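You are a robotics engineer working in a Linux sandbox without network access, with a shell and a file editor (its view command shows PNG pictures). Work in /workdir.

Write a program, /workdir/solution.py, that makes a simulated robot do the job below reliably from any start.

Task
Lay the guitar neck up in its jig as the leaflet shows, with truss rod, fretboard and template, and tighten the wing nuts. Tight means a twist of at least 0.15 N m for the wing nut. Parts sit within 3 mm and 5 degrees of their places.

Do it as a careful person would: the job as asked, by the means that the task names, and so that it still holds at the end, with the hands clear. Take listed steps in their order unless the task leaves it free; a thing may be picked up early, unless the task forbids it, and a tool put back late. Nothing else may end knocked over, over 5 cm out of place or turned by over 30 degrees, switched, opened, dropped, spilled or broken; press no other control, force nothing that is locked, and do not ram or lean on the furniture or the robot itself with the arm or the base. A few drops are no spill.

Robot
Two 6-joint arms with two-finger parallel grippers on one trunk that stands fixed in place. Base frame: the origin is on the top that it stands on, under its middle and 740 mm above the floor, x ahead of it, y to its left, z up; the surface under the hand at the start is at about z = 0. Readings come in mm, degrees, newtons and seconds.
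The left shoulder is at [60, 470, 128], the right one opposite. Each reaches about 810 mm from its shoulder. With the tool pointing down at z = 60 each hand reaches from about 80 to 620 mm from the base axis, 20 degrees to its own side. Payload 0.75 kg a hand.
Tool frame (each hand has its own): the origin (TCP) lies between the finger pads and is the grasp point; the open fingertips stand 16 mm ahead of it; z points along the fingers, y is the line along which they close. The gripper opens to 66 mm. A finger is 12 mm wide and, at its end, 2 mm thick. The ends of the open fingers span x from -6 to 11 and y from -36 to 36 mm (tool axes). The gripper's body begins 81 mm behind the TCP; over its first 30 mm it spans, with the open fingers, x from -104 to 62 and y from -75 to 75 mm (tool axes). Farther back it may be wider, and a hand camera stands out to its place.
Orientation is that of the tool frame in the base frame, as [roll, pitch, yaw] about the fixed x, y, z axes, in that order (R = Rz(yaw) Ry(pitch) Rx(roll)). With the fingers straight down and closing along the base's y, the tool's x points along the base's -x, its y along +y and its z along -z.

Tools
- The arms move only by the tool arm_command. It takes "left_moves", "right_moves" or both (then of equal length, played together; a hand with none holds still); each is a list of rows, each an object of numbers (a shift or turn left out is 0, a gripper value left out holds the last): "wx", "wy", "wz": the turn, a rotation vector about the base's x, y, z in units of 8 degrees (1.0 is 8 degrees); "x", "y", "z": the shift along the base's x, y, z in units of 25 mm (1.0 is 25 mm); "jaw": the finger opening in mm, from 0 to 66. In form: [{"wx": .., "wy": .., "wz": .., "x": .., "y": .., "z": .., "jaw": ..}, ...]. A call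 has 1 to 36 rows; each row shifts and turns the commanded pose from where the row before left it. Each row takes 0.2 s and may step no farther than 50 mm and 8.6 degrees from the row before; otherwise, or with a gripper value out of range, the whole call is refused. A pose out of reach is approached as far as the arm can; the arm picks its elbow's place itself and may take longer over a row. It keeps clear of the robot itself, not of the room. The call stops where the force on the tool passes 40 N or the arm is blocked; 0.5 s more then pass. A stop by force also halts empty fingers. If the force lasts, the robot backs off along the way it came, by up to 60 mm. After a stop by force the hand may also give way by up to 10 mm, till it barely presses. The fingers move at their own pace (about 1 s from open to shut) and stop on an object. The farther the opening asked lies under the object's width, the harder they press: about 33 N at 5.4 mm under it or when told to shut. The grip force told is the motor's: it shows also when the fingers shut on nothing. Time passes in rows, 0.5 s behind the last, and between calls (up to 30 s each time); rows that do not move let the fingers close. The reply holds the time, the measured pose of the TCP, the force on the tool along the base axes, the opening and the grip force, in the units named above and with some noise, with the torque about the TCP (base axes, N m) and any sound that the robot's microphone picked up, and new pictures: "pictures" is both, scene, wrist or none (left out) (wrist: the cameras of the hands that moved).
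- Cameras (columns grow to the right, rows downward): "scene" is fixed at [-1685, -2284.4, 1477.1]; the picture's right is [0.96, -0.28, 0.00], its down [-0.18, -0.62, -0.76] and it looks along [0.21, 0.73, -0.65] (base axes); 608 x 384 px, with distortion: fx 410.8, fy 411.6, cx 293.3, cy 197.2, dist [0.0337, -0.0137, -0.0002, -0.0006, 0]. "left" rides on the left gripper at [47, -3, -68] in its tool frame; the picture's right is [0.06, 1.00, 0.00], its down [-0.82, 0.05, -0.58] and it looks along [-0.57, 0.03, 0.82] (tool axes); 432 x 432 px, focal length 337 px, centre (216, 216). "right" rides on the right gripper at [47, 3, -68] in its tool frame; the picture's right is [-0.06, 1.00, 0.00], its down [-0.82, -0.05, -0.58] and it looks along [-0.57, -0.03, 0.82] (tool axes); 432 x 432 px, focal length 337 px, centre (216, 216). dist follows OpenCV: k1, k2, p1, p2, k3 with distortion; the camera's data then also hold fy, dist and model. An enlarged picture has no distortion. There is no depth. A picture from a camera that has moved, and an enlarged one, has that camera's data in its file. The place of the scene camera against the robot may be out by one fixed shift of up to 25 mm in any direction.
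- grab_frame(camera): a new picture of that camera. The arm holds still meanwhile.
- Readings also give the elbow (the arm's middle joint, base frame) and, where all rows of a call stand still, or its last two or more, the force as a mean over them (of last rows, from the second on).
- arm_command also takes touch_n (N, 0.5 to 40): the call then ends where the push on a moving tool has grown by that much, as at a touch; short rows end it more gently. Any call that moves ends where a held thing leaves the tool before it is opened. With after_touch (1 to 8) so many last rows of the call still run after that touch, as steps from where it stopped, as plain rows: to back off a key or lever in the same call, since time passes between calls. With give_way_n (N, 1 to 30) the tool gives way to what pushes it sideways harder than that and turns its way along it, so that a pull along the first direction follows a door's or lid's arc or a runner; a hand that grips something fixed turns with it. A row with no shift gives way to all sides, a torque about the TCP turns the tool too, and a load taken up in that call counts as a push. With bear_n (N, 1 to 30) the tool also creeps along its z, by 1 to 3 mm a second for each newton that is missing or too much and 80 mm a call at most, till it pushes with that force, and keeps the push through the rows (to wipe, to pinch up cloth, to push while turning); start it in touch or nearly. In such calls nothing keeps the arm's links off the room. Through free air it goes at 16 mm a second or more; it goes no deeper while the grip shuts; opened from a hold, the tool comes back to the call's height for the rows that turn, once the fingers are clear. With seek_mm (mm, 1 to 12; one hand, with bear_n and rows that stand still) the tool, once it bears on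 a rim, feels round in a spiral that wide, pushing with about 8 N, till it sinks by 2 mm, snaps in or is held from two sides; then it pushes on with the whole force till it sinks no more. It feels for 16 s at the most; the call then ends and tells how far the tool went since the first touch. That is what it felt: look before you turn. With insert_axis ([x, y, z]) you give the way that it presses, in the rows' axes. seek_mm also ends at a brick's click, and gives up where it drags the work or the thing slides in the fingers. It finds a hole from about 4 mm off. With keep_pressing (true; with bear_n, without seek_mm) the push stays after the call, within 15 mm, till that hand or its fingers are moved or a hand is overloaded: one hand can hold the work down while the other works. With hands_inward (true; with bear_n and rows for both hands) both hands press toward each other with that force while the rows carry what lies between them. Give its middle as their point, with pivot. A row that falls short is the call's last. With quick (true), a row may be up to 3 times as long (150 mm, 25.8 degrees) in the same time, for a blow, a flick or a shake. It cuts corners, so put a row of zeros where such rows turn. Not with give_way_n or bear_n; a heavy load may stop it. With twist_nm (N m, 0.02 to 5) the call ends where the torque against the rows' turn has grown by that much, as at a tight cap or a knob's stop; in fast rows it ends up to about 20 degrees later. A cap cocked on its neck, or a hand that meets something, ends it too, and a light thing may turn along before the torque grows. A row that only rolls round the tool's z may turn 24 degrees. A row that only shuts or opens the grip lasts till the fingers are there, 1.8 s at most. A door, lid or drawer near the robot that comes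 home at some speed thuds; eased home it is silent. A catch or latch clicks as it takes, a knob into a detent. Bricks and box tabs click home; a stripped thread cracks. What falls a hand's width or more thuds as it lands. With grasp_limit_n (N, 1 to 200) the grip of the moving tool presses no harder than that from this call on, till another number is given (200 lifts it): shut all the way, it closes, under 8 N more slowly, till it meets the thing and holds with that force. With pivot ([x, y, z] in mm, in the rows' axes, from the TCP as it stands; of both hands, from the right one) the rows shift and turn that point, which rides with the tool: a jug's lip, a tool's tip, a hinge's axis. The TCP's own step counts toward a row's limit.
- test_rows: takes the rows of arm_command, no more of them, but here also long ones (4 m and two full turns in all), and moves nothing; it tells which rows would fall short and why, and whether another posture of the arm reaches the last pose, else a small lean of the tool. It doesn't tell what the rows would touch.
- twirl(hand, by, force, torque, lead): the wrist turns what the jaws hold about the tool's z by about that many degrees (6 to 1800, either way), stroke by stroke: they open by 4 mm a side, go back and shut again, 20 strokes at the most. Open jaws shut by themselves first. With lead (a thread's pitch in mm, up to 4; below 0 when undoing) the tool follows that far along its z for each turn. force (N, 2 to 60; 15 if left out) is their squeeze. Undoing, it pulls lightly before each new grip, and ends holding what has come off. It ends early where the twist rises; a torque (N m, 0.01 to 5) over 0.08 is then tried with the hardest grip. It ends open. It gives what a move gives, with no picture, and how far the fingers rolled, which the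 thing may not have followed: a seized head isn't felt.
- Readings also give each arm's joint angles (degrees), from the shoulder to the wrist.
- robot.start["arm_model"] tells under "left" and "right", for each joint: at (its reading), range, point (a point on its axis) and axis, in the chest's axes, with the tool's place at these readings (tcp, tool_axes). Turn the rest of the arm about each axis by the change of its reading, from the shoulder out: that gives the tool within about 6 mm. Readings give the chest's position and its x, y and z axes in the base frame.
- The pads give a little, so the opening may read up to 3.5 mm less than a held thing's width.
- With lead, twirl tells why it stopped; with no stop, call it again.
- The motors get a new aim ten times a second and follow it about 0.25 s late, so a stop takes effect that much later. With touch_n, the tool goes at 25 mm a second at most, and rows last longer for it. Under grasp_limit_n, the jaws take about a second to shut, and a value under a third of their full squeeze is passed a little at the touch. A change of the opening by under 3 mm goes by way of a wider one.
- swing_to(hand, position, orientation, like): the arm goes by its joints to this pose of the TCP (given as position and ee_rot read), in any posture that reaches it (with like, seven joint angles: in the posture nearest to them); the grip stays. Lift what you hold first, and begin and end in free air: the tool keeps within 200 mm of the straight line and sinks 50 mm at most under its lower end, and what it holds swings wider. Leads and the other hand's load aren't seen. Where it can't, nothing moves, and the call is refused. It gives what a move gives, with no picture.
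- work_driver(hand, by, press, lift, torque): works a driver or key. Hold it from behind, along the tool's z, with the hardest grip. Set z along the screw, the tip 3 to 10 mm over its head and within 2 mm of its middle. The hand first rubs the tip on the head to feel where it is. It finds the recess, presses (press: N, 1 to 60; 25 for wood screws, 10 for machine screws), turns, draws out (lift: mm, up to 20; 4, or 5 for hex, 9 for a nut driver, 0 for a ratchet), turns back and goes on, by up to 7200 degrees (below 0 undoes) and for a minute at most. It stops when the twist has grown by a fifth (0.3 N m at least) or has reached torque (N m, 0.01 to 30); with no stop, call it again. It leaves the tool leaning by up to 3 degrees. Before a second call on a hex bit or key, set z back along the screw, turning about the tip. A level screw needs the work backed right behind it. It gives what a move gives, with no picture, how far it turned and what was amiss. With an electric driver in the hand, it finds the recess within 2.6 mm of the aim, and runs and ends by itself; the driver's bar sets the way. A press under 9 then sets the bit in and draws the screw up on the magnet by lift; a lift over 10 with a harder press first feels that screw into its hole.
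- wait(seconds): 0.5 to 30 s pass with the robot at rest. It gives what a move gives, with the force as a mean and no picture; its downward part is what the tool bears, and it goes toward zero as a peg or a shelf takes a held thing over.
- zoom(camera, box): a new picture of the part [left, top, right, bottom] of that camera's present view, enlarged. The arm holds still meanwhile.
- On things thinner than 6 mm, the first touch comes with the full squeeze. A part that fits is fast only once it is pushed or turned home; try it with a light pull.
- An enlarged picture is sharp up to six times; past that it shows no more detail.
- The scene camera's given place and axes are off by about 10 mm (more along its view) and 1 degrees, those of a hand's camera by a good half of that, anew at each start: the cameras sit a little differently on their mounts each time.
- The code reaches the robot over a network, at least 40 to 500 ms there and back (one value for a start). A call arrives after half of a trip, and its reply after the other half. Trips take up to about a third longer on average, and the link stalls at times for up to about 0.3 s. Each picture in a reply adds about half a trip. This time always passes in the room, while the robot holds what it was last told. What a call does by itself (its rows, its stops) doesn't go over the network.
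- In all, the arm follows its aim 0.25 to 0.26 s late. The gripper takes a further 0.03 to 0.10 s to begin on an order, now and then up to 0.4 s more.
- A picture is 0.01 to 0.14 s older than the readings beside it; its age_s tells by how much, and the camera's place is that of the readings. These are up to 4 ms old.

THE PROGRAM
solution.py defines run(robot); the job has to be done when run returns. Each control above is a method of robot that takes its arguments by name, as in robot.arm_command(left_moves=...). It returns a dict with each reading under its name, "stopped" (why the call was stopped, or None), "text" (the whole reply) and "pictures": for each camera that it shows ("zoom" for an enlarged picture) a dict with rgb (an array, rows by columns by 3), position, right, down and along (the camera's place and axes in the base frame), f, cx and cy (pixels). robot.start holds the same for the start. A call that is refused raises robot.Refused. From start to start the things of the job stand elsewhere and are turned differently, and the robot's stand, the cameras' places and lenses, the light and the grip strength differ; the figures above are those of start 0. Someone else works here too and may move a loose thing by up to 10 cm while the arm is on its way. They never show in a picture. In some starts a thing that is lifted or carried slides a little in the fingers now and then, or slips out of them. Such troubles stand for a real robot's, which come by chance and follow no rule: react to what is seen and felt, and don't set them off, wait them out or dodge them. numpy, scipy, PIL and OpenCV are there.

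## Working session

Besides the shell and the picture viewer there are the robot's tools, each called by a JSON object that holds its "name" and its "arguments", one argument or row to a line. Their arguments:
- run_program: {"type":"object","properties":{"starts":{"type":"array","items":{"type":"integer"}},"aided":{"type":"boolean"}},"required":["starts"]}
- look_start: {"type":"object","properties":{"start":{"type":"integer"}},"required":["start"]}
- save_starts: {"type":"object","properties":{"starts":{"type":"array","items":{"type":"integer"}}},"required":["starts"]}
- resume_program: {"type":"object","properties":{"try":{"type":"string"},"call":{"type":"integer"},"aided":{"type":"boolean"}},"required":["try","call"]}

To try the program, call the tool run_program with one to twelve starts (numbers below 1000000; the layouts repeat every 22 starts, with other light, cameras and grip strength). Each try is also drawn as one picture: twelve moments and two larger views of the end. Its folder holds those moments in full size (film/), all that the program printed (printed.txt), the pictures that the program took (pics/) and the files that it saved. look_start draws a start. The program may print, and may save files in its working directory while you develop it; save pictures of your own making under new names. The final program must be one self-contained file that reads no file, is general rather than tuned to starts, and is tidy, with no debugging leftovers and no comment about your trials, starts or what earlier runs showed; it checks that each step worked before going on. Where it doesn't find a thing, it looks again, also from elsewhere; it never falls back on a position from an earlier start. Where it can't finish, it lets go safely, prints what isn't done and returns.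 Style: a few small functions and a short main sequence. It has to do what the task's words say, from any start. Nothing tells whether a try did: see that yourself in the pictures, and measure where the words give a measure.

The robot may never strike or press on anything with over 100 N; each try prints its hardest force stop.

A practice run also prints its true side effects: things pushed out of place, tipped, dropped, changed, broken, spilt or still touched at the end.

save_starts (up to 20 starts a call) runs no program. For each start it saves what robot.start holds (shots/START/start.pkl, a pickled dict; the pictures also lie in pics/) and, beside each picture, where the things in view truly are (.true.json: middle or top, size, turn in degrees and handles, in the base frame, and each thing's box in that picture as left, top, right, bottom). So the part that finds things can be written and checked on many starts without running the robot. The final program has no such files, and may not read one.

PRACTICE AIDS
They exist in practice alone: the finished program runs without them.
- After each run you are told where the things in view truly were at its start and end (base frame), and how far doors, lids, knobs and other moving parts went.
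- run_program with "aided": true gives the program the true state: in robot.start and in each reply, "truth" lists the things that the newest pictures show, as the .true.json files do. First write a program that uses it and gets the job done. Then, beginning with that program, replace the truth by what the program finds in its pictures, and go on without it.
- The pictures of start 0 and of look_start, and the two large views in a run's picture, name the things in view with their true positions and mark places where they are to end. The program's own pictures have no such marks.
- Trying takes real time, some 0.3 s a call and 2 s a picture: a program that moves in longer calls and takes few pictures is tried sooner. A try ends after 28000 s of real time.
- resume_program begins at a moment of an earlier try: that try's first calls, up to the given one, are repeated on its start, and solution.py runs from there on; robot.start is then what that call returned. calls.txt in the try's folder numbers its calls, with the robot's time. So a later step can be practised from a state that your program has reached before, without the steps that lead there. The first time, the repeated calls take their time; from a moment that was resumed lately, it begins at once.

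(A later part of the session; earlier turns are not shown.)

```bash
cd /workdir; cat src/i_nuts.py src/j_main.py
```

```text
# ---------------------------------------------------------------- screwing the nuts down

CLAMP_HEIGHT = JIG_TOP + NECK_THICK + BOARD_THICK
NUT_DOWN, THREAD_TOP, PITCH = CLAMP_HEIGHT + BAR_THICK, STUD_TOP - 6.5, 1
STROKE_END = 155            # the wrist's roll at which each stroke ends
SNUG, TIGHT = .2, .3        # N m


def rolled(arm, aim, roll):
    return np.r_[aim[:5], roll * arm.clockwise]


def nut_grip(world, nut):
    """The tool's pose on the hub of a nut that sits on its stud, with the fingertips well clear of the bar."""
    height = world.value[nut][2, 3]
    return raised(world[nut], max(2.5, NUT_DOWN + 5 - height)) @ DOWN @ flat(0, 0, -FINGER_TIP)


def turn_nut(world, arm, nut, torque, step=24):
    """Shuts the fingers and turns the nut clockwise, pressing it on while it is high. Tells whether the twist rose."""
    start, press = arm.roll, 3 * (world.value[nut][2, 3] > THREAD_TOP - 1.5)
    end = rolled(arm, arm.nudged(press), STROKE_END)
    aims = np.linspace(arm.aim, end, 2 + int((STROKE_END - start) / step))
    if press:
        aims[1:, :5] = end[:5]
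    arm.send(aims[:36], jaw=0, quick=True, twist_nm=torque)
    angle = arm.roll - start
    world.value[nut] = world.value[nut] @ flat(0, 0, -angle / 360 * PITCH, -angle)
    return 'torque' in (arm.stopped or '')


def wind_back(world, arm, nut):
    """Opens the fingers, turns the wrist back clear of the wings and comes down round the hub again."""
    if arm.adrift:
        arm.set_jaw(54)
        arm.lift(20)
    q = arm.joints_for(nut_grip(world, nut), arm.aim)
    q = rolled(arm, q, (q[5] * arm.clockwise + 160) % 180 - 160)
    arm.send([arm.aim, rolled(arm, q - RUN_UP, arm.roll), q - RUN_UP], jaw=54, quick=True)
    tool = nut_grip(world, nut)
    arm.settle(min((tool, tool @ flat(0, 0, 0, 180)), key=lambda T: abs(yaw_of(inv(arm.tool) @ T))), 1.5, tries=3)


def sits_on_stud(world, arm, nut):
    """Looks how high a nut sits on its stud and how it is turned."""
    if arm.opening < 50:
        arm.set_jaw(54)
    return arm.inspect(nut, spread([.1, .1, 2], [.05, .05, 1]), zoom=50)


def screw_down(world, arm, nut, gap):
    """Turns a nut stroke by stroke till it should be gap over the bar. Tells whether the twist rose before that."""
    while world.value[nut][2, 3] > NUT_DOWN + gap:
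        wind_back(world, arm, nut)
        if turn_nut(world, arm, nut, SNUG):
            return True
        if not arm.holds:
            break
    return False


def start_nut(world, arms, nut, seat):
    """Puts a nut on its stud and runs it down till it nearly touches the bar. Gives the arm that did it."""
    way, seat = pick_for(world, arms, nut, seat)
    lower_into(world, arms, way, nut, seat)
    arm, yaw = way.arm, yaw_of(inv(world['jig'] @ seat.pose) @ world[nut])
    world.put(nut, seat.pose @ flat(0, 0, 0, yaw), spread([.2, .2, .5], [.3, .3, 2]), 'jig')
    if arm.holds:
        turn_nut(world, arm, nut, SNUG)
    else:
        expect(sits_on_stud(world, arm, nut), 'slips from the fingers')
    for _ in range(5):
        screw_down(world, arm, nut, 1)
        expect(sits_on_stud(world, arm, nut), 'falls off its stud')
        if world.value[nut][2, 3] < NUT_DOWN + 1.3:
            let_go(world, arm)
            return arm
    raise Trouble(f'{nut} does not run down its stud')


def tighten(world, arms, arm, nut):
    """Tightens a nut; it counts as tight when it lies on the bar and a slow turn from a fresh grip meets the twist."""
    clear_the_way(arms, arm)
    arm.hold = HOLDS['nut'][0]
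    arm.travel(min((raised(nut_grip(world, nut), 30) @ flat(0, 0, 0, spin) for spin in (0, 180)), key=arm.strain))
    for _ in range(5):
        if sits_on_stud(world, arm, nut) and screw_down(world, arm, nut, -3) and sits_on_stud(world, arm, nut):
            wind_back(world, arm, nut)
            if turn_nut(world, arm, nut, TIGHT, step=2) and arm.holds and sits_on_stud(world, arm, nut):
                if world.value[nut][2, 3] < NUT_DOWN + 3:
                    return let_go(world, arm)
    raise Trouble(f'{nut} does not get tight')
# ---------------------------------------------------------------- the job

ANY_WAY = range(0, 360, 30)
NECK_SEAT = Seat('jig', flat(NECK_X, 0, JIG_TOP), 10)
ROD_SEAT = Seat('neck', flat(-94.2, 0, NECK_THICK - 9.8), 9.8, fall=5.8, near=3.2)
PIN_SEATS = [Seat('neck', flat(x, y, NECK_THICK - 10.5), 10.5, ANY_WAY) for x, y in PIN_HOLES]
BOARD_SEAT = Seat('neck', flat(BOARD_X, 0, NECK_THICK), 16, near=5)
TEMPLATE_SEAT = Seat('neck', flat(TEMPLATE_X, 0, HEAD_THICK), 10, near=4, blind=True)
BAR_SEATS = [Seat('jig', flat(x, 0, CLAMP_HEIGHT), STUD_TOP - CLAMP_HEIGHT, [0, 180]) for x, _ in STUDS[::2]]
NUT_SEATS = [Seat('jig', flat(x, y, THREAD_TOP), STUD_TOP - THREAD_TOP, ANY_WAY, near=4) for x, y in STUDS]


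def in_turn(world, arms, parts, seats):
    """Pairs each seat with the nearest of the like parts that are left, if can be one that a single arm can bring."""
    parts = list(parts)
    for seat in seats:
        place = world[seat.base] @ seat.pose
        targets = [place @ flat(0, 0, 0, spin) for spin in seat.spins]
        parts.sort(key=lambda part: (plan(world, arms, part, targets, part in NUTS) is None,
                                     norm(world[part][:2, 3] - place[:2, 3])))
        yield parts.pop(0), seat


def fit_each(world, arms, pairs):
    for part, seat in pairs:
        persist(fit_in, world, arms, part, seat)


def fit_nuts(world, arms):
    """Runs all four nuts down before it tightens any, the highest first, so that the bars stay level."""
    started = {nut: persist(start_nut, world, arms, nut, seat) for nut, seat in in_turn(world, arms, NUTS, NUT_SEATS)}
    for nut in sorted(started, key=lambda nut: -world.value[nut][2, 3]):
        tighten(world, arms, started[nut], nut)


STEPS = {
    'finding the parts': find_all,
    'neck': lambda world, arms: persist(fit_in, world, arms, 'neck', NECK_SEAT),
    'truss rod': lambda world, arms: persist(fit_rod, world, arms, 'rod', ROD_SEAT),
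    'pins': lambda world, arms: fit_each(world, arms, zip(PINS, PIN_SEATS)),
    'fretboard': lambda world, arms: persist(fit_in, world, arms, 'board', BOARD_SEAT),
    'template': lambda world, arms: persist(fit_in, world, arms, 'template', TEMPLATE_SEAT),
    'clamp bars': lambda world, arms: fit_each(world, arms, in_turn(world, arms, BARS, BAR_SEATS)),
    'wing nuts': fit_nuts}


def run(robot):
    chains = {hand: Chain(robot.start, hand) for hand in SIDE}
    world = World(chains, {hand: chains[hand].home for hand in SIDE})
    arms, left_to_do = [Arm(robot, world, hand) for hand in SIDE], list(STEPS)
    try:
        for name, step in STEPS.items():
            step(world, arms)
            left_to_do.remove(name)
    except (Trouble, robot.Refused) as trouble:
        print(f'Stopped: {trouble}. Not done: {", ".join(left_to_do)}.')
    for arm in arms:
        free_hand(world, arm)
        arm.park()
```

View /workdir/pics/a.png

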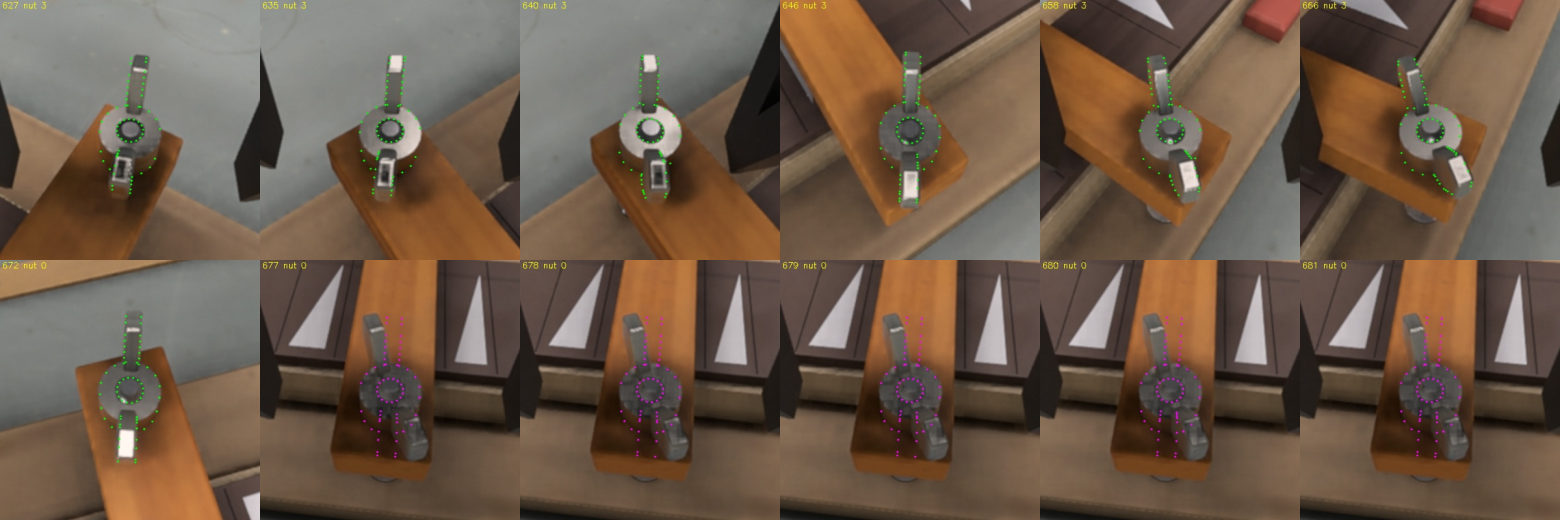

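```bash
cd /workdir; cat src/c_vision.py src/d_world.py
```

```text
# ---------------------------------------------------------------- matching shapes to pictures

def log_colours(rgb):
    logs = np.log(np.float32(rgb) + 4)
    return np.dstack([logs[..., 0] - logs[..., 1], logs[..., 2] - logs[..., 1], logs.mean(-1)])


def bench_colour(images):
    """The commonest near-grey colour."""
    pixels = np.vstack([log_colours(cv2.blur(rgb, (3, 3))).reshape(-1, 3) for rgb in images])
    pixels = pixels[(pixels[:, 2] > 4.3) & (pixels[:, 2] < 5.45)]
    counts = cv2.GaussianBlur(np.histogram2d(*pixels[:, :2].T, bins=60, range=[[-.3, .3]] * 2)[0], (0, 0), 2)[:38]
    peak = np.array(np.unravel_index(counts.argmax(), counts.shape)) / 100 - .295
    return np.float32(np.median(pixels[abs(pixels[:, :2] - peak).max(1) < .05], 0))


def misfit(seen, colours, shadow=False):
    """Squared distance of pixels from these colours. Where the picture is burnt out the hue counts less; in shadow
    the brightness does, above all for strong colours."""
    off = seen[..., :3] - COLOUR_MEAN[colours]
    slack = COLOUR_SPREAD[colours] + seen[..., 3:] @ np.float32([[.1, .03, .05], [0, .07, 0]])
    if shadow:
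        slack[..., 2] += np.maximum(.2, norm(COLOUR_MEAN[colours, :2], axis=-1)) * (off[..., 2] < 0)
    return ((off / slack) ** 2).sum(-1)


class Picture:
    """A hand camera's picture, with the state of the arm that took it."""

    def __init__(self, data, hand, joints, opening, bench):
        self.hand, self.joints, self.fingers = hand, joints, finger_shape(opening)
        self.f, self.centre, self.size = data['f'], np.array([data['cx'], data['cy']]), len(data['rgb'])
        rgb = cv2.GaussianBlur(np.float32(data['rgb']), (0, 0), .6)
        burnt = np.clip(np.dstack([rgb.max(-1), rgb[..., 2]]) / 10 - 24.2, 0, 1)
        self.colours = np.dstack([log_colours(rgb) - bench, burnt])
        grey = (abs(self.colours[..., :2]).max(-1) < .04) & (abs(self.colours[..., 2]) < .5)
        if grey.mean() > .05:
            self.colours[..., 2] -= .7 * np.median(self.colours[grey, 2])
        self.maps = {}

    def project(self, points):
        return points[..., :2] / np.maximum(points[..., 2:], 1) * self.f + self.centre

    def slopes(self, points, origin):
        """Pixels by which points move, per twist about origin."""
        shift = np.dstack([np.tile(np.eye(2), (len(points), 1, 1)), -points[:, :2] / points[:, 2:]])
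        shift *= self.f / points[:, 2:, None]
        return np.dstack([shift, np.cross((points - origin)[:, None], shift)])

    def classes(self):
        """Per pixel, how much it looks like each material. Steel is told by grey detail, black by a dark dot."""
        likely = np.exp(-misfit(self.colours[..., None, :], slice(None)) / 2) / COLOUR_SPREAD.prod(1)
        likely[..., COLOUR['steel']] /= 10
        shares = likely / (likely.sum(-1, keepdims=True) + .05)
        for alike in ([COLOUR['wood'], COLOUR['pine']], [COLOUR['white'], COLOUR['maple']]):
            shares[..., alike] = shares[..., alike].sum(-1, keepdims=True)
        light = np.ascontiguousarray(self.colours[..., 2])
        detail = light - (cv2.medianBlur(np.uint8(np.clip(light * 50 + 150, 0, 255)), 41) / 50 - 3)
        grey = np.exp(-(norm(cv2.blur(self.colours[..., :2], (5, 5)), axis=-1) / .14) ** 4)
        shares[..., COLOUR['steel']] = grey * np.clip(cv2.blur(abs(detail), (3, 3)) / .15 - .3, 0, 1)
        filled = cv2.morphologyEx(light, cv2.MORPH_CLOSE, cv2.getStructuringElement(cv2.MORPH_ELLIPSE, (17, 17)))
        shares[..., COLOUR['black']] = np.clip((filled - light) / .5 - .4, 0, 1)
        robot = cv2.morphologyEx(np.uint8(light < -.8), cv2.MORPH_OPEN, np.ones((19, 19), np.uint8))
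        return np.float32((shares - .3) * (cv2.dilate(robot, np.ones((9, 9), np.uint8)) == 0)[..., None])

    def likeness(self, pixels, colours, blur=0):
        """How much the pixels look like these colours: from -0.3 to 0.7, and 0 where they cannot be seen."""
        if not self.maps:
            self.maps[0] = np.pad(self.classes(), ((1, 1), (1, 1), (0, 0)))
        if blur not in self.maps:
            self.maps = {0: self.maps[0], blur: cv2.blur(self.maps[0], (blur, blur), borderType=cv2.BORDER_REPLICATE)}
        cells = np.clip(pixels + 1, 0, self.size + 1).astype(int)
        return self.maps[blur][cells[..., 1], cells[..., 0], colours]


def solids_at(shape, T, growth=-.3):
    """A shape's solids, grown by that much, as planes in the frame in which it lies at T."""
    return [planes @ inv(T) - [0, 0, 0, growth] for planes in shape.solids]


def hidden(points, solids):
    """Which points, in the camera's frame, lie behind a solid."""
    ends = points * (1 - 4 / norm(points, axis=1, keepdims=True))
    behind = np.zeros(len(points), bool)
    for planes in solids:
        rate = ends @ planes[:, :3].T + 1e-9
        cut = -planes[:, 3] / rate
        behind |= np.where(rate < 0, cut, 0).max(1) < np.where(rate > 0, cut, 1).min(1).clip(None, 1)
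    return behind


def visible_edges(picture, shape, T, solids):
    """The shape's edge points that show when it lies at T in the camera's frame, some 4 px apart."""
    rows = shape.edges
    point, (outward, tangent, depth) = apply(T, rows[:, :3]), (rows[:, k:k + 3] @ T[:3, :3].T for k in (3, 6, 9))
    kind, colour = rows[:, 13], rows[:, 12].astype(int)
    curved = kind == ROUND
    across = np.cross(tangent[curved], point[curved])
    outward[curved] = across / norm(across, axis=1, keepdims=True) * rows[curved, 9:10]
    point[curved] += outward[curved]
    pixel = picture.project(point)
    normal = (picture.project(point + tangent / 10) - pixel)[:, ::-1] * [1, -1]
    normal *= np.sign(((picture.project(point + outward / 10) - pixel) * normal).sum(1))[:, None]
    normal /= norm(normal, axis=1, keepdims=True) + 1e-9
    flank = ((picture.project(point + depth) - pixel) * normal).sum(1)
    shows = (flank < .7) | curved | (kind == CREASE) & (flank > 3.5)
    k = np.flatnonzero(shows & (point[:, 2] > 20) & (abs(pixel - picture.size / 2) < picture.size / 2 - 4).all(1))
    cell = np.c_[pixel[k] // 4, (np.arctan2(*normal[k].T) * 2 / np.pi + .3) % 4 // 1] @ [1, 500, 250000]
    k = k[np.unique(cell, return_index=True)[1]]
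    k = k[~hidden(point[k], solids + solids_at(shape, T))]
    darker = (kind == CREASE) & (flank > 1) | (kind == HOLE)
    return pixel[k], normal[k], picture.slopes(point[k], T[:3, 3]), colour[k], darker[k]


def find_edges(picture, pixel, normal, colour, darker, reach):
    """Along each normal: how well each step of colour suits the edge, how far out it lies, and whether the part or
    its shadow is too dark there to tell."""
    steps = np.arange(-reach - 3, reach + 3.01, .5)
    grid = pixel[:, None] + normal[:, None] * steps[:, None] - .5
    along = (normal[:, ::-1] * [1, -1])[:, None]
    seen = sum(cv2.remap(picture.colours, *np.float32(grid + along * k).transpose(2, 0, 1), cv2.INTER_LINEAR,
                         borderMode=cv2.BORDER_REPLICATE) for k in (-1, 0, 1)) / 3

    def at(values, shift):
        return values[:, 6 + shift:len(steps) - 6 + shift]

    strange, seen = misfit(seen, colour[:, None], shadow=True), seen[..., :3]
    rgb = np.exp(seen @ np.float32([[2, -1, -1], [-1, -1, 2], [3, 3, 3]]) / 3)
    slope = norm(at(rgb, 1) - at(rgb, -1), axis=-1)
    before, after = np.roll(slope, 1, 1), np.roll(slope, -1, 1)
    contrast = norm((at(seen, 3) - at(seen, -3)) * [2, 2, 1], axis=-1)
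    darker = darker | (colour == COLOUR['white'])
    leaves = np.where(darker[:, None], at(seen, 4)[..., 2] < at(seen, -4)[..., 2] - .08,
                      np.clip((at(strange, 4) - at(strange, -4) - 1) / 3, SHINE[colour, None], 1))
    merit = ((slope >= before) & (slope > after)) * leaves * np.clip(contrast / .3 - .3, 0, 1)
    merit /= 1 + (np.minimum(at(strange, -4), at(strange, -6)) / 12) ** 3
    merit[:, [0, -1]] = 0
    fraction = (before - after) / 4 / np.minimum(before - 2 * slope + after, -1e-6)
    too_dark = (seen[:, :13, 2].mean(1) < -.95) | (seen[:, -10:-7, 2].mean(1) < -.75)
    return merit, steps[6:-6] + np.clip(fraction, -.3, .3), too_dark


def rough_fit(picture, shape, T, prior, solids, blur):
    """The twist, drawn from the prior, that best puts the shape's spots on their colours."""
    points = apply(T, shape.spots[:, :3])
    shows = (points[:, 2] > 30) & ~hidden(points, solids + solids_at(shape, T))
    shows &= (abs(picture.project(points) - picture.size / 2) < .6 * picture.size).all(1)
    points, colours, weights = points[shows], shape.spots[shows, 3].astype(int), shape.spots[shows, 4]
    pixel, slopes = picture.project(points), picture.slopes(points, T[:3, 3])
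    mean, cov, random = np.zeros(6), prior, np.random.default_rng(0)
    for blur in [b for b in (25, 17, 11, 7) if b <= blur] + [5, 5, 5]:
        tries = random.multivariate_normal(mean, cov, 1500, check_valid='ignore')
        score = picture.likeness(pixel + np.tensordot(tries, slopes, (1, 2)), colours, blur) @ weights
        best = tries[np.argsort((tries @ inv(prior) * tries).sum(1) / 4 - score)[:50]]
        mean, cov = best.mean(0), np.cov(best.T) * 1.5
    return mean


def edge_fit(picture, shape, T, prior, solids, twist, reach):
    """Draws a shape from that twist to the edges within reach. Gives how well it ends on them, and what fit gives."""
    twist = np.r_[twist, 0]                     # the seventh unknown is by how many px all edges seem to swell
    stiffness = block_diag(inv(prior), np.hypot(.4, shape.swell * picture.f / T[2, 3]) ** -2)
    for reach in np.geomspace(reach, 3, 2 + int(np.log2(reach / 3))).round():
        pixel, normal, both_ways, colour, darker = visible_edges(picture, shape, moved(T, twist), solids)
        if len(pixel) < 12:
            return -1, None
        merit, offset, covered = find_edges(picture, pixel, normal, colour, darker, reach)
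        slopes, rows = np.c_[np.einsum('ni,nij->nj', normal, both_ways), ~darker], np.arange(len(pixel))
        offset += (slopes[:, :6] @ twist[:6])[:, None]
        for width in np.geomspace(reach / 1.5, reach / 4, 4):
            weight = merit / (1 + ((offset - (slopes @ twist)[:, None]) / width) ** 2) ** 2
            pick = weight.argmax(1)
            matrix, vector = (slopes.T * weight[rows, pick]) @ slopes, slopes.T @ (weight * offset)[rows, pick]
            twist = np.linalg.solve(matrix + stiffness, vector)
    agree = (merit[rows, pick] > .15) & (abs(offset[rows, pick] - slopes @ twist) < 1.5)
    if (agree | ~covered).sum() < 12:
        return -1, None
    floor = 2 * np.einsum('nij,nik->jk', both_ways, both_ways) / len(pixel) + 1e-3 * np.eye(6)
    share = eigvalsh(*(slopes[k, :6].T @ slopes[k, :6] + floor for k in (agree, agree | ~covered)))[0]
    share = min(share, agree.mean() * 2)
    swell = matrix[:6, 6] / (matrix[6, 6] + stiffness[6, 6])
    worth = agree.mean() + share / 2 - min(twist @ stiffness @ twist / 300, .5)
    return worth, (matrix[:6, :6] - np.outer(swell, matrix[6, :6]), vector[:6] - swell * vector[6], share)


def fit(picture, shape, T, prior, solids):
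    """Fits a shape expected at T. Gives the information on its twist (matrix and vector) and the share of the edges
    that agree, taken in the direction where it is least; None if too little of the shape should show."""
    slopes = visible_edges(picture, shape, T, solids)[2]
    if len(slopes) < 12:
        return None
    doubt = np.sqrt(np.percentile((slopes @ prior * slopes).sum(2).max(1), 80))
    starts = [(np.zeros(6), np.clip(2.5 * doubt + 2, 4, 44))]
    if doubt > 6 and len(shape.spots):
        starts = [(np.zeros(6), 12), (rough_fit(picture, shape, T, prior, solids, doubt * 1.5), 12)]
    return max((edge_fit(picture, shape, T, prior, solids, *start) for start in starts), key=lambda end: end[0])[1]


def sweep(picture, shape, T, prior, turns, solids):
    """Tries a small shape in each of these poses against T and at every likely shift across the view. Gives the best
    share of its edges that lie on steps of brightness, with that shift in pixels and that pose."""
    slopes = picture.slopes(T[None, :3, 3], T[:3, 3])[0]
    doubt = slopes @ prior @ slopes.T + np.eye(2)
    span = int(min(3.5 * np.sqrt(doubt.diagonal().max()), 14 * picture.f / T[2, 3]))
    shifts = np.dstack(np.meshgrid(*[np.arange(-span, span + 1)] * 2))
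    light = np.ascontiguousarray(picture.colours[..., 2])
    steps = abs(np.dstack([cv2.Sobel(light, -1, 1, 0), cv2.Sobel(light, -1, 0, 1)]) @ np.float32(circle(0, 0, 1)[:8]).T)
    steps = cv2.blur(np.clip((steps - 2 * np.roll(steps, 4, -1)) / .3 - .3, 0, 1), (3, 3))
    steps, best = np.pad(steps.transpose(2, 0, 1), ((0, 0), (span, span), (span, span))), (0, None, None)
    for turn in turns:
        pixel, normal = visible_edges(picture, shape, T @ turn, solids)[:2]
        directions = np.int32(np.round(np.arctan2(normal[:, 1], normal[:, 0]) * 8 / np.pi)) % 8
        score = -(shifts @ inv(doubt) * shifts).sum(2) / 250
        for (u, v), direction in zip(np.int32(pixel), directions):
            score += steps[direction, v:v + len(score), u:u + len(score)] / max(len(pixel), 50)
        if score.max() > best[0]:
            best = score.max(), shifts.reshape(-1, 2)[score.argmax()], turn
    return best


def mosaic(views, grid, layers):
    """For each (height, colour), a map of how well it suits the sharpest picture that far over the grid's points."""
    maps, best = {layer: np.zeros(grid.shape[:2], np.float32) for layer in layers}, np.zeros(grid.shape[:2])
    for picture, camera in views:
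        for k, (z, colour) in enumerate(layers):
            points = apply(inv(camera), grid + [0, 0, z])
            pixels = picture.project(points)
            if k == 0:
                sharpness = picture.f * (camera[2, 3] - z) / norm(points, axis=-1) ** 3
                better = (sharpness > best) & (points[..., 2] > 30) & (picture.likeness(pixels, 0) != 0)
                best[better] = sharpness[better]
            maps[z, colour][better] = picture.likeness(pixels[better], int(colour), 3)
    return maps


def search(views, shape, rest, floor, area):
    """Where in the area (low x, low y, high x, high y) a shape may lie in that way on a floor, which is a height or
    a function that gives it: a list of (score, pose), best first. A full match scores about 1."""
    spots, weights = apply(rest, shape.spots[:, :3]), shape.spots[:, 4]
    weights = weights / (np.where(weights > 0, .7, -.3) @ weights)
    radius = norm(spots[:, :2], axis=1).max()
    cell = np.clip(radius / 30, 1.5, 3.5)
    margin = int(radius / cell) + 2
    xs, ys = (np.arange(area[k] - margin * cell, area[k + 2] + margin * cell, cell) for k in (0, 1))
    grid = np.dstack(np.meshgrid(xs, ys, [0], indexing='ij'))
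    grid[..., 2] = floor(grid[..., :2]) if callable(floor) else floor
    layers = list(zip(spots[:, 2].round(), shape.spots[:, 3]))
    maps = mosaic(views, grid, sorted(set(layers)))
    rows, columns = len(xs) - 2 * margin, len(ys) - 2 * margin
    best, best_yaw = np.full((rows, columns), -1.), np.zeros((rows, columns))
    for yaw in np.arange(0, 360, min(12, 130 * cell / radius)):
        score = np.zeros((rows, columns), np.float32)
        cells = np.int32(np.round(spots[:, :2] @ rot('z', yaw)[:2, :2].T / cell)) + margin
        for (i, j), layer, weight in zip(cells, layers, weights):
            cv2.scaleAdd(maps[layer][i:i + rows, j:j + columns], weight, score, score)
        best_yaw[score > best] = yaw
        best = np.maximum(best, score)
    found, apart = [], int(22 / cell)
    while len(found) < 10 and best.max() > 0:
        i, j = np.unravel_index(best.argmax(), best.shape)
        found.append((best[i, j], flat(*grid[i + margin, j + margin], best_yaw[i, j]) @ rest))
        best[max(i - apart, 0):i + apart, max(j - apart, 0):j + apart] = 0
    return found


# ---------------------------------------------------------------- where things are

OFFSET_SPREAD = np.array([.6, 1.5, 2.5, 1.5, 2, 3])      # degrees between the joints and their readings
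PLAY_SPREAD = np.array([.06, .1, .15, .15, .2, .15])     # the part of that which changes with posture and load
GOOD, SURE, FAIR = .35, .45, .28      # shares of edges that make a match: as a rule, after a wide search, of a nut


def given_mount(hand):
    return pose([47, -2.8 * SIDE[hand], -68], rot('xyz', [-35.07, 0, 90 - 3.41 * SIDE[hand]]))


class World:
    """A tree of frames (bench, hands, cameras, parts) with one covariance over all their errors."""

    def __init__(self, chains, joints):
        self.chains, self.joints = chains, joints
        self.value, self.parent, self.slot, self.cov = {}, {}, {}, np.zeros((0, 0))
        self.homes, self.misses = {}, []       # the places each part was taken from; the tool's poses at failed grips
        for hand in SIDE:
            self.put((hand, 'offset'), np.zeros(6), OFFSET_SPREAD)
            self.put((hand, 'play'), np.zeros(6), PLAY_SPREAD)
            self.put((hand, 'camera'), given_mount(hand), spread(5, .6), hand)

    def put(self, name, value, deviations, parent=None):
        """Enters a thing, or forgets what was known of it."""
        if name not in self.slot:
            self.slot[name] = slice(len(self.cov), len(self.cov) + 6)
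            self.cov = np.pad(self.cov, (0, 6))
        self.value[name], self.parent[name] = value, parent
        self.cov[self.slot[name]] = self.cov[:, self.slot[name]] = 0
        self.loosen(name, deviations)

    def loosen(self, name, deviations, axes=np.eye(3)):
        axes = block_diag(axes, axes)
        self.cov[self.slot[name], self.slot[name]] += axes * np.square(deviations) @ axes.T

    def forget(self, name):
        self.value.pop(name, None)

    def snapshot(self):
        return copy.deepcopy((self.value, self.parent, self.slot, self.cov, self.joints))

    def restore(self, snapshot):
        self.value, self.parent, self.slot, self.cov, self.joints = copy.deepcopy(snapshot)

    def parts(self):
        known = (None, *SIDE, *self.value)
        return [name for name in self.value if isinstance(name, str) and self.parent[name] in known]

    def offsets(self, hand):
        return self.value[hand, 'offset'] + self.value[hand, 'play']

    def follow(self, hand, joints):
        """Takes new joint readings; the farther the arm went, the less of its play is still known."""
        keep, slot = np.exp(-norm(joints - self.joints[hand]) / 40 - .01), self.slot[hand, 'play']
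        self.joints[hand] = joints
        self.value[hand, 'play'] *= keep
        self.cov[slot] *= keep
        self.cov[:, slot] *= keep
        self.loosen((hand, 'play'), PLAY_SPREAD * np.sqrt(1 - keep ** 2))

    def frame(self, name):
        """A thing's pose in the base frame, and its twist per error of the state."""
        slopes = np.zeros((6, len(self.cov)))
        if name is None:
            return np.eye(4), slopes
        if name in SIDE:
            T, J = self.chains[name].forward(self.joints[name] + self.offsets(name))
            slopes[:, self.slot[name, 'offset']] = slopes[:, self.slot[name, 'play']] = J
            return T, slopes
        base, slopes = self.frame(self.parent[name])
        T = base @ self.value[name]
        slopes = lever(base, T) @ slopes
        slopes[:, self.slot[name]] += block_diag(base[:3, :3], base[:3, :3])
        return T, slopes

    def relative(self, name, to):
        (T, slopes), (base, base_slopes) = self.frame(name), self.frame(to)
        return inv(base) @ T, block_diag(base[:3, :3], base[:3, :3]).T @ (slopes - lever(base, T) @ base_slopes)

    def __getitem__(self, name):
        return self.frame(name)[0]

    def attach(self, name, parent):
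        """From now on the thing moves with that parent."""
        self.value[name], slopes = self.relative(name, parent)
        self.parent[name], change = parent, np.eye(len(self.cov))
        change[self.slot[name]] = slopes
        self.cov = change @ self.cov @ change.T

    def learn(self, slopes, matrix, vector):
        gain = self.cov @ slopes.T @ inv(matrix @ slopes @ self.cov @ slopes.T + np.eye(len(matrix)))
        step = gain @ vector
        self.cov -= gain @ matrix @ slopes @ self.cov
        self.cov = (self.cov + self.cov.T) / 2
        for name, value in self.value.items():
            self.value[name] = moved(value, step[self.slot[name]]) if value.ndim == 2 else value + step[self.slot[name]]

    def assume(self, name, to, T, deviations):
        """Takes it as known that a thing lies at T against another."""
        now, slopes = self.relative(name, to)
        self.learn(slopes, np.diag(deviations ** -2.), twist_to(T, now) / deviations ** 2)

    def shape(self, part):
        return HELD_PIN if kind_of(part) == 'pin' and self.parent[part] in SIDE else SHAPES[kind_of(part)]

    def edges(self, but):
        """The edge points of all parts but one and what it carries."""
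        return np.vstack([apply(self[part], SHAPES[kind_of(part)].edges[:, :3])
                          for part in self.parts() if but not in (part, self.parent[part])])

    def top(self, points):
        """The height of the bench, or of the parts on it, at these x and y."""
        top = np.zeros(points.shape[:-1])
        for planes in (planes for part in self.parts() for planes in solids_at(SHAPES[kind_of(part)], self[part], 0)):
            up = planes[:, 2] + 1e-9
            cut = -(points @ planes[:, :2].T + planes[:, 3]) / up
            low, high = cut[..., up < 0].max(-1), cut[..., up > 0].min(-1)
            top = np.maximum(top, high * (high > low))
        return top

    def solids(self, picture, part):
        """The other things that can hide a part's edges, as planes in the camera's frame."""
        view = inv(self[picture.hand, 'camera'])
        things = {name: SHAPES[kind_of(name)] for name in self.parts() if name != part}
        things[picture.hand] = picture.fingers
        growth = {name: 2.5 for name in self.parts() if self.parent[name] == part} | {self.parent[part]: -.8}
        return [planes for name, shape in things.items()
                for planes in solids_at(shape, view @ self[name], growth.get(name, .8))]

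    def match(self, picture, name, shape, solids):
        """Learns from a shape in a picture. Gives the share of its edges found, or None if too few should show."""
        T, slopes = self.relative(name, (picture.hand, 'camera'))
        noise = np.diag(spread(.12, .04) ** 2)
        result = fit(picture, shape, T, slopes @ self.cov @ slopes.T + noise, solids)
        if result is None:
            return None
        matrix, vector, share = result
        if share > GOOD:
            damping = inv(np.eye(6) + matrix @ noise)
            self.learn(slopes, damping @ matrix, damping @ vector)
        return share

    def see(self, picture, parts=None):
        """Learns from the parts in a picture but for the nuts, the large and well-known ones first."""
        self.follow(picture.hand, picture.joints)
        parts = parts or [part for part in self.parts() if kind_of(part) != 'nut']
        parts = sorted(parts, key=lambda part: list(SHAPES).index(kind_of(part)))
        return {part: self.match(picture, part, self.shape(part), self.solids(picture, part)) for part in parts}

    def see_again(self, pictures, part):
        """Learns from a part in earlier pictures. Gives the shares of its edges found where it should show."""
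        joints = dict(self.joints)
        shares = [self.see(picture, [part])[part] for picture in pictures]
        for hand in SIDE:
            self.follow(hand, joints[hand])
        return [share for share in shares if share is not None] or [0]

    def see_nut(self, picture, nut, doubt, least=FAIR):
        """Learns where a nut is, how it is turned and, if it is loose, in what way it lies. Tells whether it shows."""
        def turns(way):
            yaws = range(-24, 25, 3) if held else range(-180, 180, 4) if tilt_of(way) else range(-88, 90, 4)
            return [inv(rest) @ flat(0, 0, 0, yaw) @ way for yaw in yaws]

        self.see(picture)
        before, held, solids = self.snapshot(), self.parent[nut] in SIDE, self.solids(picture, nut)
        rest = np.eye(4) if self.parent[nut] else rest_of(nut, self[nut])
        self.loosen(nut, doubt)
        T, slopes = self.relative(nut, (picture.hand, 'camera'))
        prior = slopes @ self.cov @ slopes.T + np.diag(spread(0 if held else 3, 0) ** 2)
        score, shift, turn = sweep(picture, SHAPES['nut'], T, prior, turns(rest), solids)
        if score < least + .15 and not self.parent[nut]:
            other = sweep(picture, SHAPES['nut'], T, prior, sum(map(turns, rests(nut)), []), solids)
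            if other[0] > max(score + .05, FAIR + .1):
                score, shift, turn = other
        if score > least:
            self.learn(picture.slopes(apply(T, [(0, 0, 10)]), T[:3, 3])[0] @ slopes, np.eye(2), shift)
            self.value[nut] = self.value[nut] @ turn
        else:
            self.restore(before)
        return score > least

    def camera_of(self, picture):
        tool = self.chains[picture.hand].forward(picture.joints + self.value[picture.hand, 'offset'])[0]
        return tool @ self.value[picture.hand, 'camera']
```

```bash
cd /workdir; cat src/e_arm.py
```

```text
# ---------------------------------------------------------------- moving an arm

REACH = 600                                           # shoulder to wrist, with the elbow still a little bent
CLEAR = 150                                           # at this height a hand and its load clear all on the bench
RUN_UP = np.array([1.2, 2.2, 1.8, 1.5, -1.5, 2])      # degrees of travel that take up the friction of each joint
LAG = np.array([-.28, .25, .05, -.18, .15, -.27])     # usual degrees from aim to reading after such a run-up
BACKLASH = np.array([.55, 1.1, 1.3, .35, -.4, .5])    # how much more a joint trails when it goes the other way
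FINGER_TIP, BODY = 16.5, np.array(list(product((-104, -20, 62), (-75, 0, 75), [-81])))
MAST = np.linspace([0, 0, 0], [0, 0, 400], 21)
SLIDE = spread([8, 1, 6], [1.5, 6, 1.5])              # how far a part may slide in the fingers, in the tool's axes
FREE_VIEW = 22                                        # degrees from the tool's z at which the fingers hide least


def row_between(start, end):
    twist = twist_to(end, start)
    return dict(zip(('x', 'y', 'z', 'wx', 'wy', 'wz'), np.r_[twist[:3] / 25, np.degrees(twist[3:]) / 8].tolist()))


def gripper_corners(opening):
    """The tips and roots of the fingers and the gripper's body, in the tool's frame."""
    tips, roots = (product(xs, (-opening / 2 - thick, opening / 2 + thick), [z])
                   for xs, thick, z in (((-2.5, 6.5), 2, FINGER_TIP), ((-22, 30), 32, -41)))
    return np.array([*tips, *roots, *BODY])


class Arm:
    """An arm with its gripper and camera. It takes true poses; aim holds the joint angles told to the motors."""

    def __init__(self, robot, world, hand):
        self.robot, self.world, self.hand, self.chain = robot, world, hand, world.chains[hand]
        self.shoulder, self.aim, self.lag = self.chain.points[1], self.chain.home, LAG
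        self.bench, self.hold, self.adrift = None, None, True
        self.clockwise = np.sign(self.chain.axes[5] @ self.chain.tool[:3, 2])
        tool = self.read(robot.start)
        self.camera_shift = robot.start['pictures'][hand]['position'] - (tool @ given_mount(hand))[:3, 3]

    @property
    def tool(self):
        return self.world[self.hand]

    @property
    def roll(self):
        """The wrist's turn, clockwise as seen from behind the fingers."""
        return self.world.joints[self.hand][5] * self.clockwise

    @property
    def give(self):
        """By how many mm something holds the tool above its aim."""
        return (self.chain.forward(self.world.joints[self.hand] - self.lag)[0] - self.chain.forward(self.aim)[0])[2, 3]

    @property
    def is_up(self):
        return self.tool[2, 3] > CLEAR - 18

    @property
    def load(self):
        return next((part for part in self.world.parts() if self.world.parent[part] == self.hand), None)

    @property
    def holds(self):
        width = self.hold.width
        return max(width - 6, width / 3) < self.opening < min(width + 5, width * 1.3)

    def read(self, reply):
        tool = pose(reply[f'{self.hand}_position'], rot('xyz', reply[f'{self.hand}_ee_rot']))
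        self.world.follow(self.hand, self.chain.inverse(tool, np.array(reply[f'{self.hand}_joint angles'])[JOINTS])[0])
        self.opening, self.push = reply[f'{self.hand}_width'], reply[f'{self.hand}_wrist_force'][2]
        self.stopped = reply.get('stopped') or ('out of reach' if 'out of reach' in reply.get('text', '') else None)
        return tool

    def arrive(self, reply, aim=None):
        """Takes the reply to a move. Tells whether the move got to its aim."""
        self.read(reply)
        self.aim = aim
        if self.stopped or aim is None:
            self.aim, self.adrift = self.world.joints[self.hand] - self.lag, True
        if self.load and not self.holds:
            raise Slipped('slips from the fingers')
        return not self.stopped

    def wrist(self, T):
        return apply(T, [0, 0, -200]) - self.shoulder

    def joints_for(self, T, seed=None):
        """The aim for a pose; at the very end of its reach the tool leans a little."""
        stretch = norm(self.wrist(T))
        axis = np.cross(T[:3, 2], self.wrist(T) / stretch)
        T = moved(T, np.r_[0, 0, 0, axis / (axis @ axis + 1e-6) * max(0, stretch - REACH) / 200])
        return self.chain.inverse(T, seed)[0] - self.world.offsets(self.hand) - self.lag

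    def strain(self, T, opening=66, wound=False):
        """How awkward a pose is; infinite where it is out of reach or meets the arm's base, the mast or the bench.
        A wound wrist is ready for a long clockwise turn."""
        stretch, corners = norm(self.wrist(T)), apply(T, gripper_corners(opening))
        mast = apply(inv(T), MAST)
        room = np.r_[norm(corners[:, :2] - self.shoulder[:2], axis=1) - np.where(corners[:, 2] < 108, 108, 72),
                     norm(corners[:, :2], axis=1).min() - 60, corners[-len(BODY):, 2].min() - 6,
                     norm(mast - np.clip(mast, BODY.min(0) - [0, 0, 30], BODY.max(0)), axis=1).min() - 32]
        if stretch > REACH + 5 or room.min() < 0:
            return np.inf
        roll = (self.chain.guess(T)[5] + 180) % 360 - 180
        winding = abs(roll + 130 * self.clockwise) if wound else max(0, abs(roll) - 110)
        return np.interp(stretch, [520, 590, 605], [0, 2, 8]) + np.maximum(0, 20 - room).sum() / 2.5 + winding / 20

    def reaches(self, T, opening=66):
        q, miss = self.chain.inverse(T)
        return self.strain(T, opening) < np.inf and miss < .1 and abs(q[5]) < 163 and 15 < q[4] < 120

    def clears_base(self, T, opening):
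        """Asks the robot whether the hand, at that opening, can come down to a pose close by the arm's own base."""
        inward = self.shoulder[:2] - T[:2, 3]
        if norm(inward) > 170:
            return True
        if abs(self.opening - opening) > 2:
            self.set_jaw(opening)
        T = flat(*2 * inward / norm(inward), 0) @ T
        over, *down = (self.joints_for(X) for X in (self.overhead(T), raised(T, 14), T))
        rows = self.rows([*np.linspace(self.aim, over, 8)[1:], down[0] - RUN_UP, *down])
        return 'fall short' not in self.robot.test_rows(**rows)['text']

    def overhead(self, T):
        """The pose lifted clear of the bench, and drawn toward the shoulder if it would be out of reach."""
        T = raised(T, max(0, CLEAR - T[2, 3]))
        wrist = self.wrist(T)
        return flat(*wrist[:2] * min(0, np.sqrt((REACH - 4) ** 2 - wrist[2] ** 2) / norm(wrist[:2]) - 1), 0) @ T

    def rows_to(self, start, end, step, turn):
        """How many rows lie between two aims, at that many mm and degrees a row."""
        twist = twist_to(self.chain.forward(end)[0], self.chain.forward(start)[0])
        return max(norm(twist[:3]) / step, np.degrees(norm(twist[3:])) / turn) + 1e-6

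    def rows(self, aims, jaw=None):
        poses = [self.chain.forward(q)[0] for q in [self.aim, *aims]]
        rows = [row_between(*pair) for pair in zip(poses, poses[1:])]
        if jaw is not None:
            rows[0]['jaw'] = jaw
        return {f'{self.hand}_moves': rows}

    def send(self, aims, jaw=None, **options):
        """Plays a row for each aim, or more where one would be too long. Tells whether all of them ran."""
        turn = 24 if options.get('quick') else 8.4
        aims = np.vstack([np.linspace(a, b, 2 + int(max(self.rows_to(a, b, 48, turn), abs(b - a)[5] / 24)))[1:]
                          for a, b in zip([self.aim, *aims], aims)])
        return all(self.arrive(self.robot.arm_command(**self.rows(batch, jaw), **options), batch[-1])
                   for batch in np.array_split(aims, -(-len(aims) // 36)))

    def glide(self, path, step=45, turn=8, **options):
        """Eases along a path of aims, by at most step mm and turn degrees a row."""
        path = np.vstack([self.aim] + [np.linspace(a, b, 2 + int(abs(b - a).max() / 3))[1:]
                                       for a, b in zip([self.aim, *path], path)])
        length = np.cumsum([0] + [self.rows_to(a, b, step, turn) for a, b in zip(path, path[1:])])
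        count = np.arange(1, int(length[-1] + 1.7) + 2)
        marks = np.cumsum(np.minimum(np.minimum(count, count[::-1]), 2.5))
        marks *= length[-1] / marks[-1]
        return self.send(np.transpose([np.interp(marks, length, joint) for joint in path.T]), **options)

    def straight(self, start, end, seed):
        """Aims along the straight line between two poses, with each joint's backlash taken up."""
        twist, aims = twist_to(end, start), [seed]
        for share in np.linspace(0, 1, 2 + int(norm(twist[:3]) / 20)):
            aims.append(self.joints_for(moved(start, twist * share), aims[-1]))
        against = np.clip(.5 - 2.5 * np.gradient(aims[1:], axis=0) * np.sign(RUN_UP), 0, 1)
        return list(aims[1:] - BACKLASH * against)

    def shift(self, T, **options):
        return self.glide(self.straight(self.tool, T, self.aim), **options)

    def lift(self, height):
        return self.shift(raised(self.tool, height), step=12)

    def nudged(self, distance, way=(0, 0, -1)):
        return self.chain.inverse(pose(np.multiply(way, distance)) @ self.chain.forward(self.aim)[0], self.aim)[0]

    def lower(self, depth, step=5):
        """Lowers the aim, wherever the tool is; what stops the tool is pressed the harder."""
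        return self.glide([self.nudged(bit) for bit in np.linspace(0, depth, 2 + int(abs(depth) / 10))[1:]], step=step)

    def bear_down(self, gap):
        """Lowers the tool by about gap, till something bears it. Tells whether something does."""
        for depth in (gap + 3, 3, 3):
            if not self.lower(depth) or self.give > 2:
                return True
        return False

    def seek(self):
        """Bears down and feels round till the held part sinks in as far as it goes."""
        rows = {f'{self.hand}_moves': [{'z': 0}] * 2}
        self.arrive(self.robot.arm_command(**rows, bear_n=6, seek_mm=4, insert_axis=[0, 0, -1]))

    def swing(self, T):
        """Goes quickly to a pose in free air."""
        q = self.joints_for(T)
        aim = self.chain.forward(q)[0]
        angles = Rotation.from_matrix(aim[:3, :3]).as_euler('xyz', degrees=True)
        try:
            reply = self.robot.swing_to(hand=self.hand, position=aim[:3, 3].tolist(), orientation=angles.tolist(),
                                        like=np.insert(q, 2, 0).tolist())
        except self.robot.Refused:
            return self.glide([q])
        self.adrift = False
        return self.arrive(reply, q)

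    def rise(self):
        return self.is_up or self.shift(self.overhead(self.tool))

    def travel(self, T):
        """Up, over and down to a pose."""
        return self.rise() and self.swing(self.overhead(T)) and (T[2, 3] > CLEAR - 1 or self.shift(T))

    def settle(self, T, tolerance, radius=0, tries=4):
        """Comes to a pose by the same run-up again and again, until all within radius of the tool is that near."""
        if self.adrift:
            self.swing(self.tool)
        for attempt in range(tries):
            q = self.joints_for(T, self.aim)
            if not self.send([q - RUN_UP * share for share in (1, 1, .66, .33, 0)]):
                return False
            change = (self.world.joints[self.hand] - q - self.lag) * max(.5, 1 - .3 * attempt)
            self.lag = np.clip(self.lag + change, LAG - 1.5, LAG + 1.5)
            miss = twist_to(T, self.tool)
            if np.hypot(norm(miss[:2]), miss[5] * radius) < tolerance:
                break
        return True

    def set_jaw(self, opening):
        """A stop by force halts the fingers too; then they are told once more."""
        return self.send([self.aim] * 2, jaw=opening) or self.send([self.aim] * 2, jaw=opening)

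    def viewpoint(self, point, distance, slant=4, avoid=None):
        """A pose from which the camera sees a point, if it can at that slant, with the tool well away from avoid."""
        yaw = np.degrees(np.arctan2(*(point - self.shoulder)[1::-1]))
        ways = product(range(4, 65, 6), range(-60, 61, 30), (0, 50, 100))
        for slant, swerve, back in sorted(ways, key=lambda way: abs(way[0] - slant) + abs(way[1]) / 2 + way[2] / 3):
            turn = rot('yz', [FREE_VIEW - slant, yaw + swerve]) @ DOWN[:3, :3]
            sight, nearest = turn @ rot('y', -FREE_VIEW)[:, 2], point - turn @ given_mount(self.hand)[:3, 3]
            T = pose(nearest - sight * max(distance + back, (nearest[2] - CLEAR) / sight[2]), turn)
            if (avoid is None or norm(T[:2, 3] - avoid[:2]) > 260) and self.reaches(T):
                return T

    def park(self):
        spot = flat(270, 400 * SIDE[self.hand], 220) @ DOWN
        if norm(self.tool[:3, 3] - spot[:3, 3]) > 30:
            self.travel(spot)

    def shoot(self, point=None, radius=0):
        """A picture's data; with a radius, an enlarged picture of what lies that near the point."""
        if not radius:
            return self.robot.grab_frame(camera=self.hand)['pictures'][self.hand]
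        whole = self.robot.start['pictures'][self.hand]
        seen, size = apply(inv(self.world[self.hand, 'camera']), point), len(whole['rgb'])
        half = int(np.clip(radius * whole['f'] / seen[2], size / 12, size / 2))
        centre = np.int32(np.clip(seen[:2] / seen[2] * whole['f'] + size / 2, half, size - half))
        return self.robot.zoom(camera=self.hand, box=np.r_[centre - half, centre + half].tolist())['pictures']['zoom']

    def develop(self, data):
        axes = Rotation.from_matrix(np.transpose([data['right'], data['down'], data['along']])).as_matrix()
        tool = pose(data['position'] - self.camera_shift, axes) @ inv(given_mount(self.hand))
        joints = self.chain.inverse(tool, self.world.joints[self.hand])[0]
        return Picture(data, self.hand, joints, self.opening, self.bench)

    def look(self, point=None, radius=0):
        return self.develop(self.shoot(point, radius))

    def inspect(self, part, doubt, zoom=0, point=(0, 0, 0)):
        """Looks at a part, enlarged round a point of it, that may have moved by about doubt; if it does not match well,
        allows for much more. Tells whether it shows."""
        world = self.world
        picture = self.look(apply(world[part], point), zoom)
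        if kind_of(part) == 'nut':
            return world.see_nut(picture, part, doubt)
        world.loosen(part, doubt)
        before, share = world.snapshot(), world.see(picture)[part] or 0
        if share < SURE + .15:
            after = world.snapshot()
            world.restore(before)
            world.loosen(part, SLIDE if world.parent[part] in SIDE else 4 * doubt)
            if (world.see(picture)[part] or 0) > max(SURE, share + .2):
                return True
            world.restore(after)
        return share > GOOD
```

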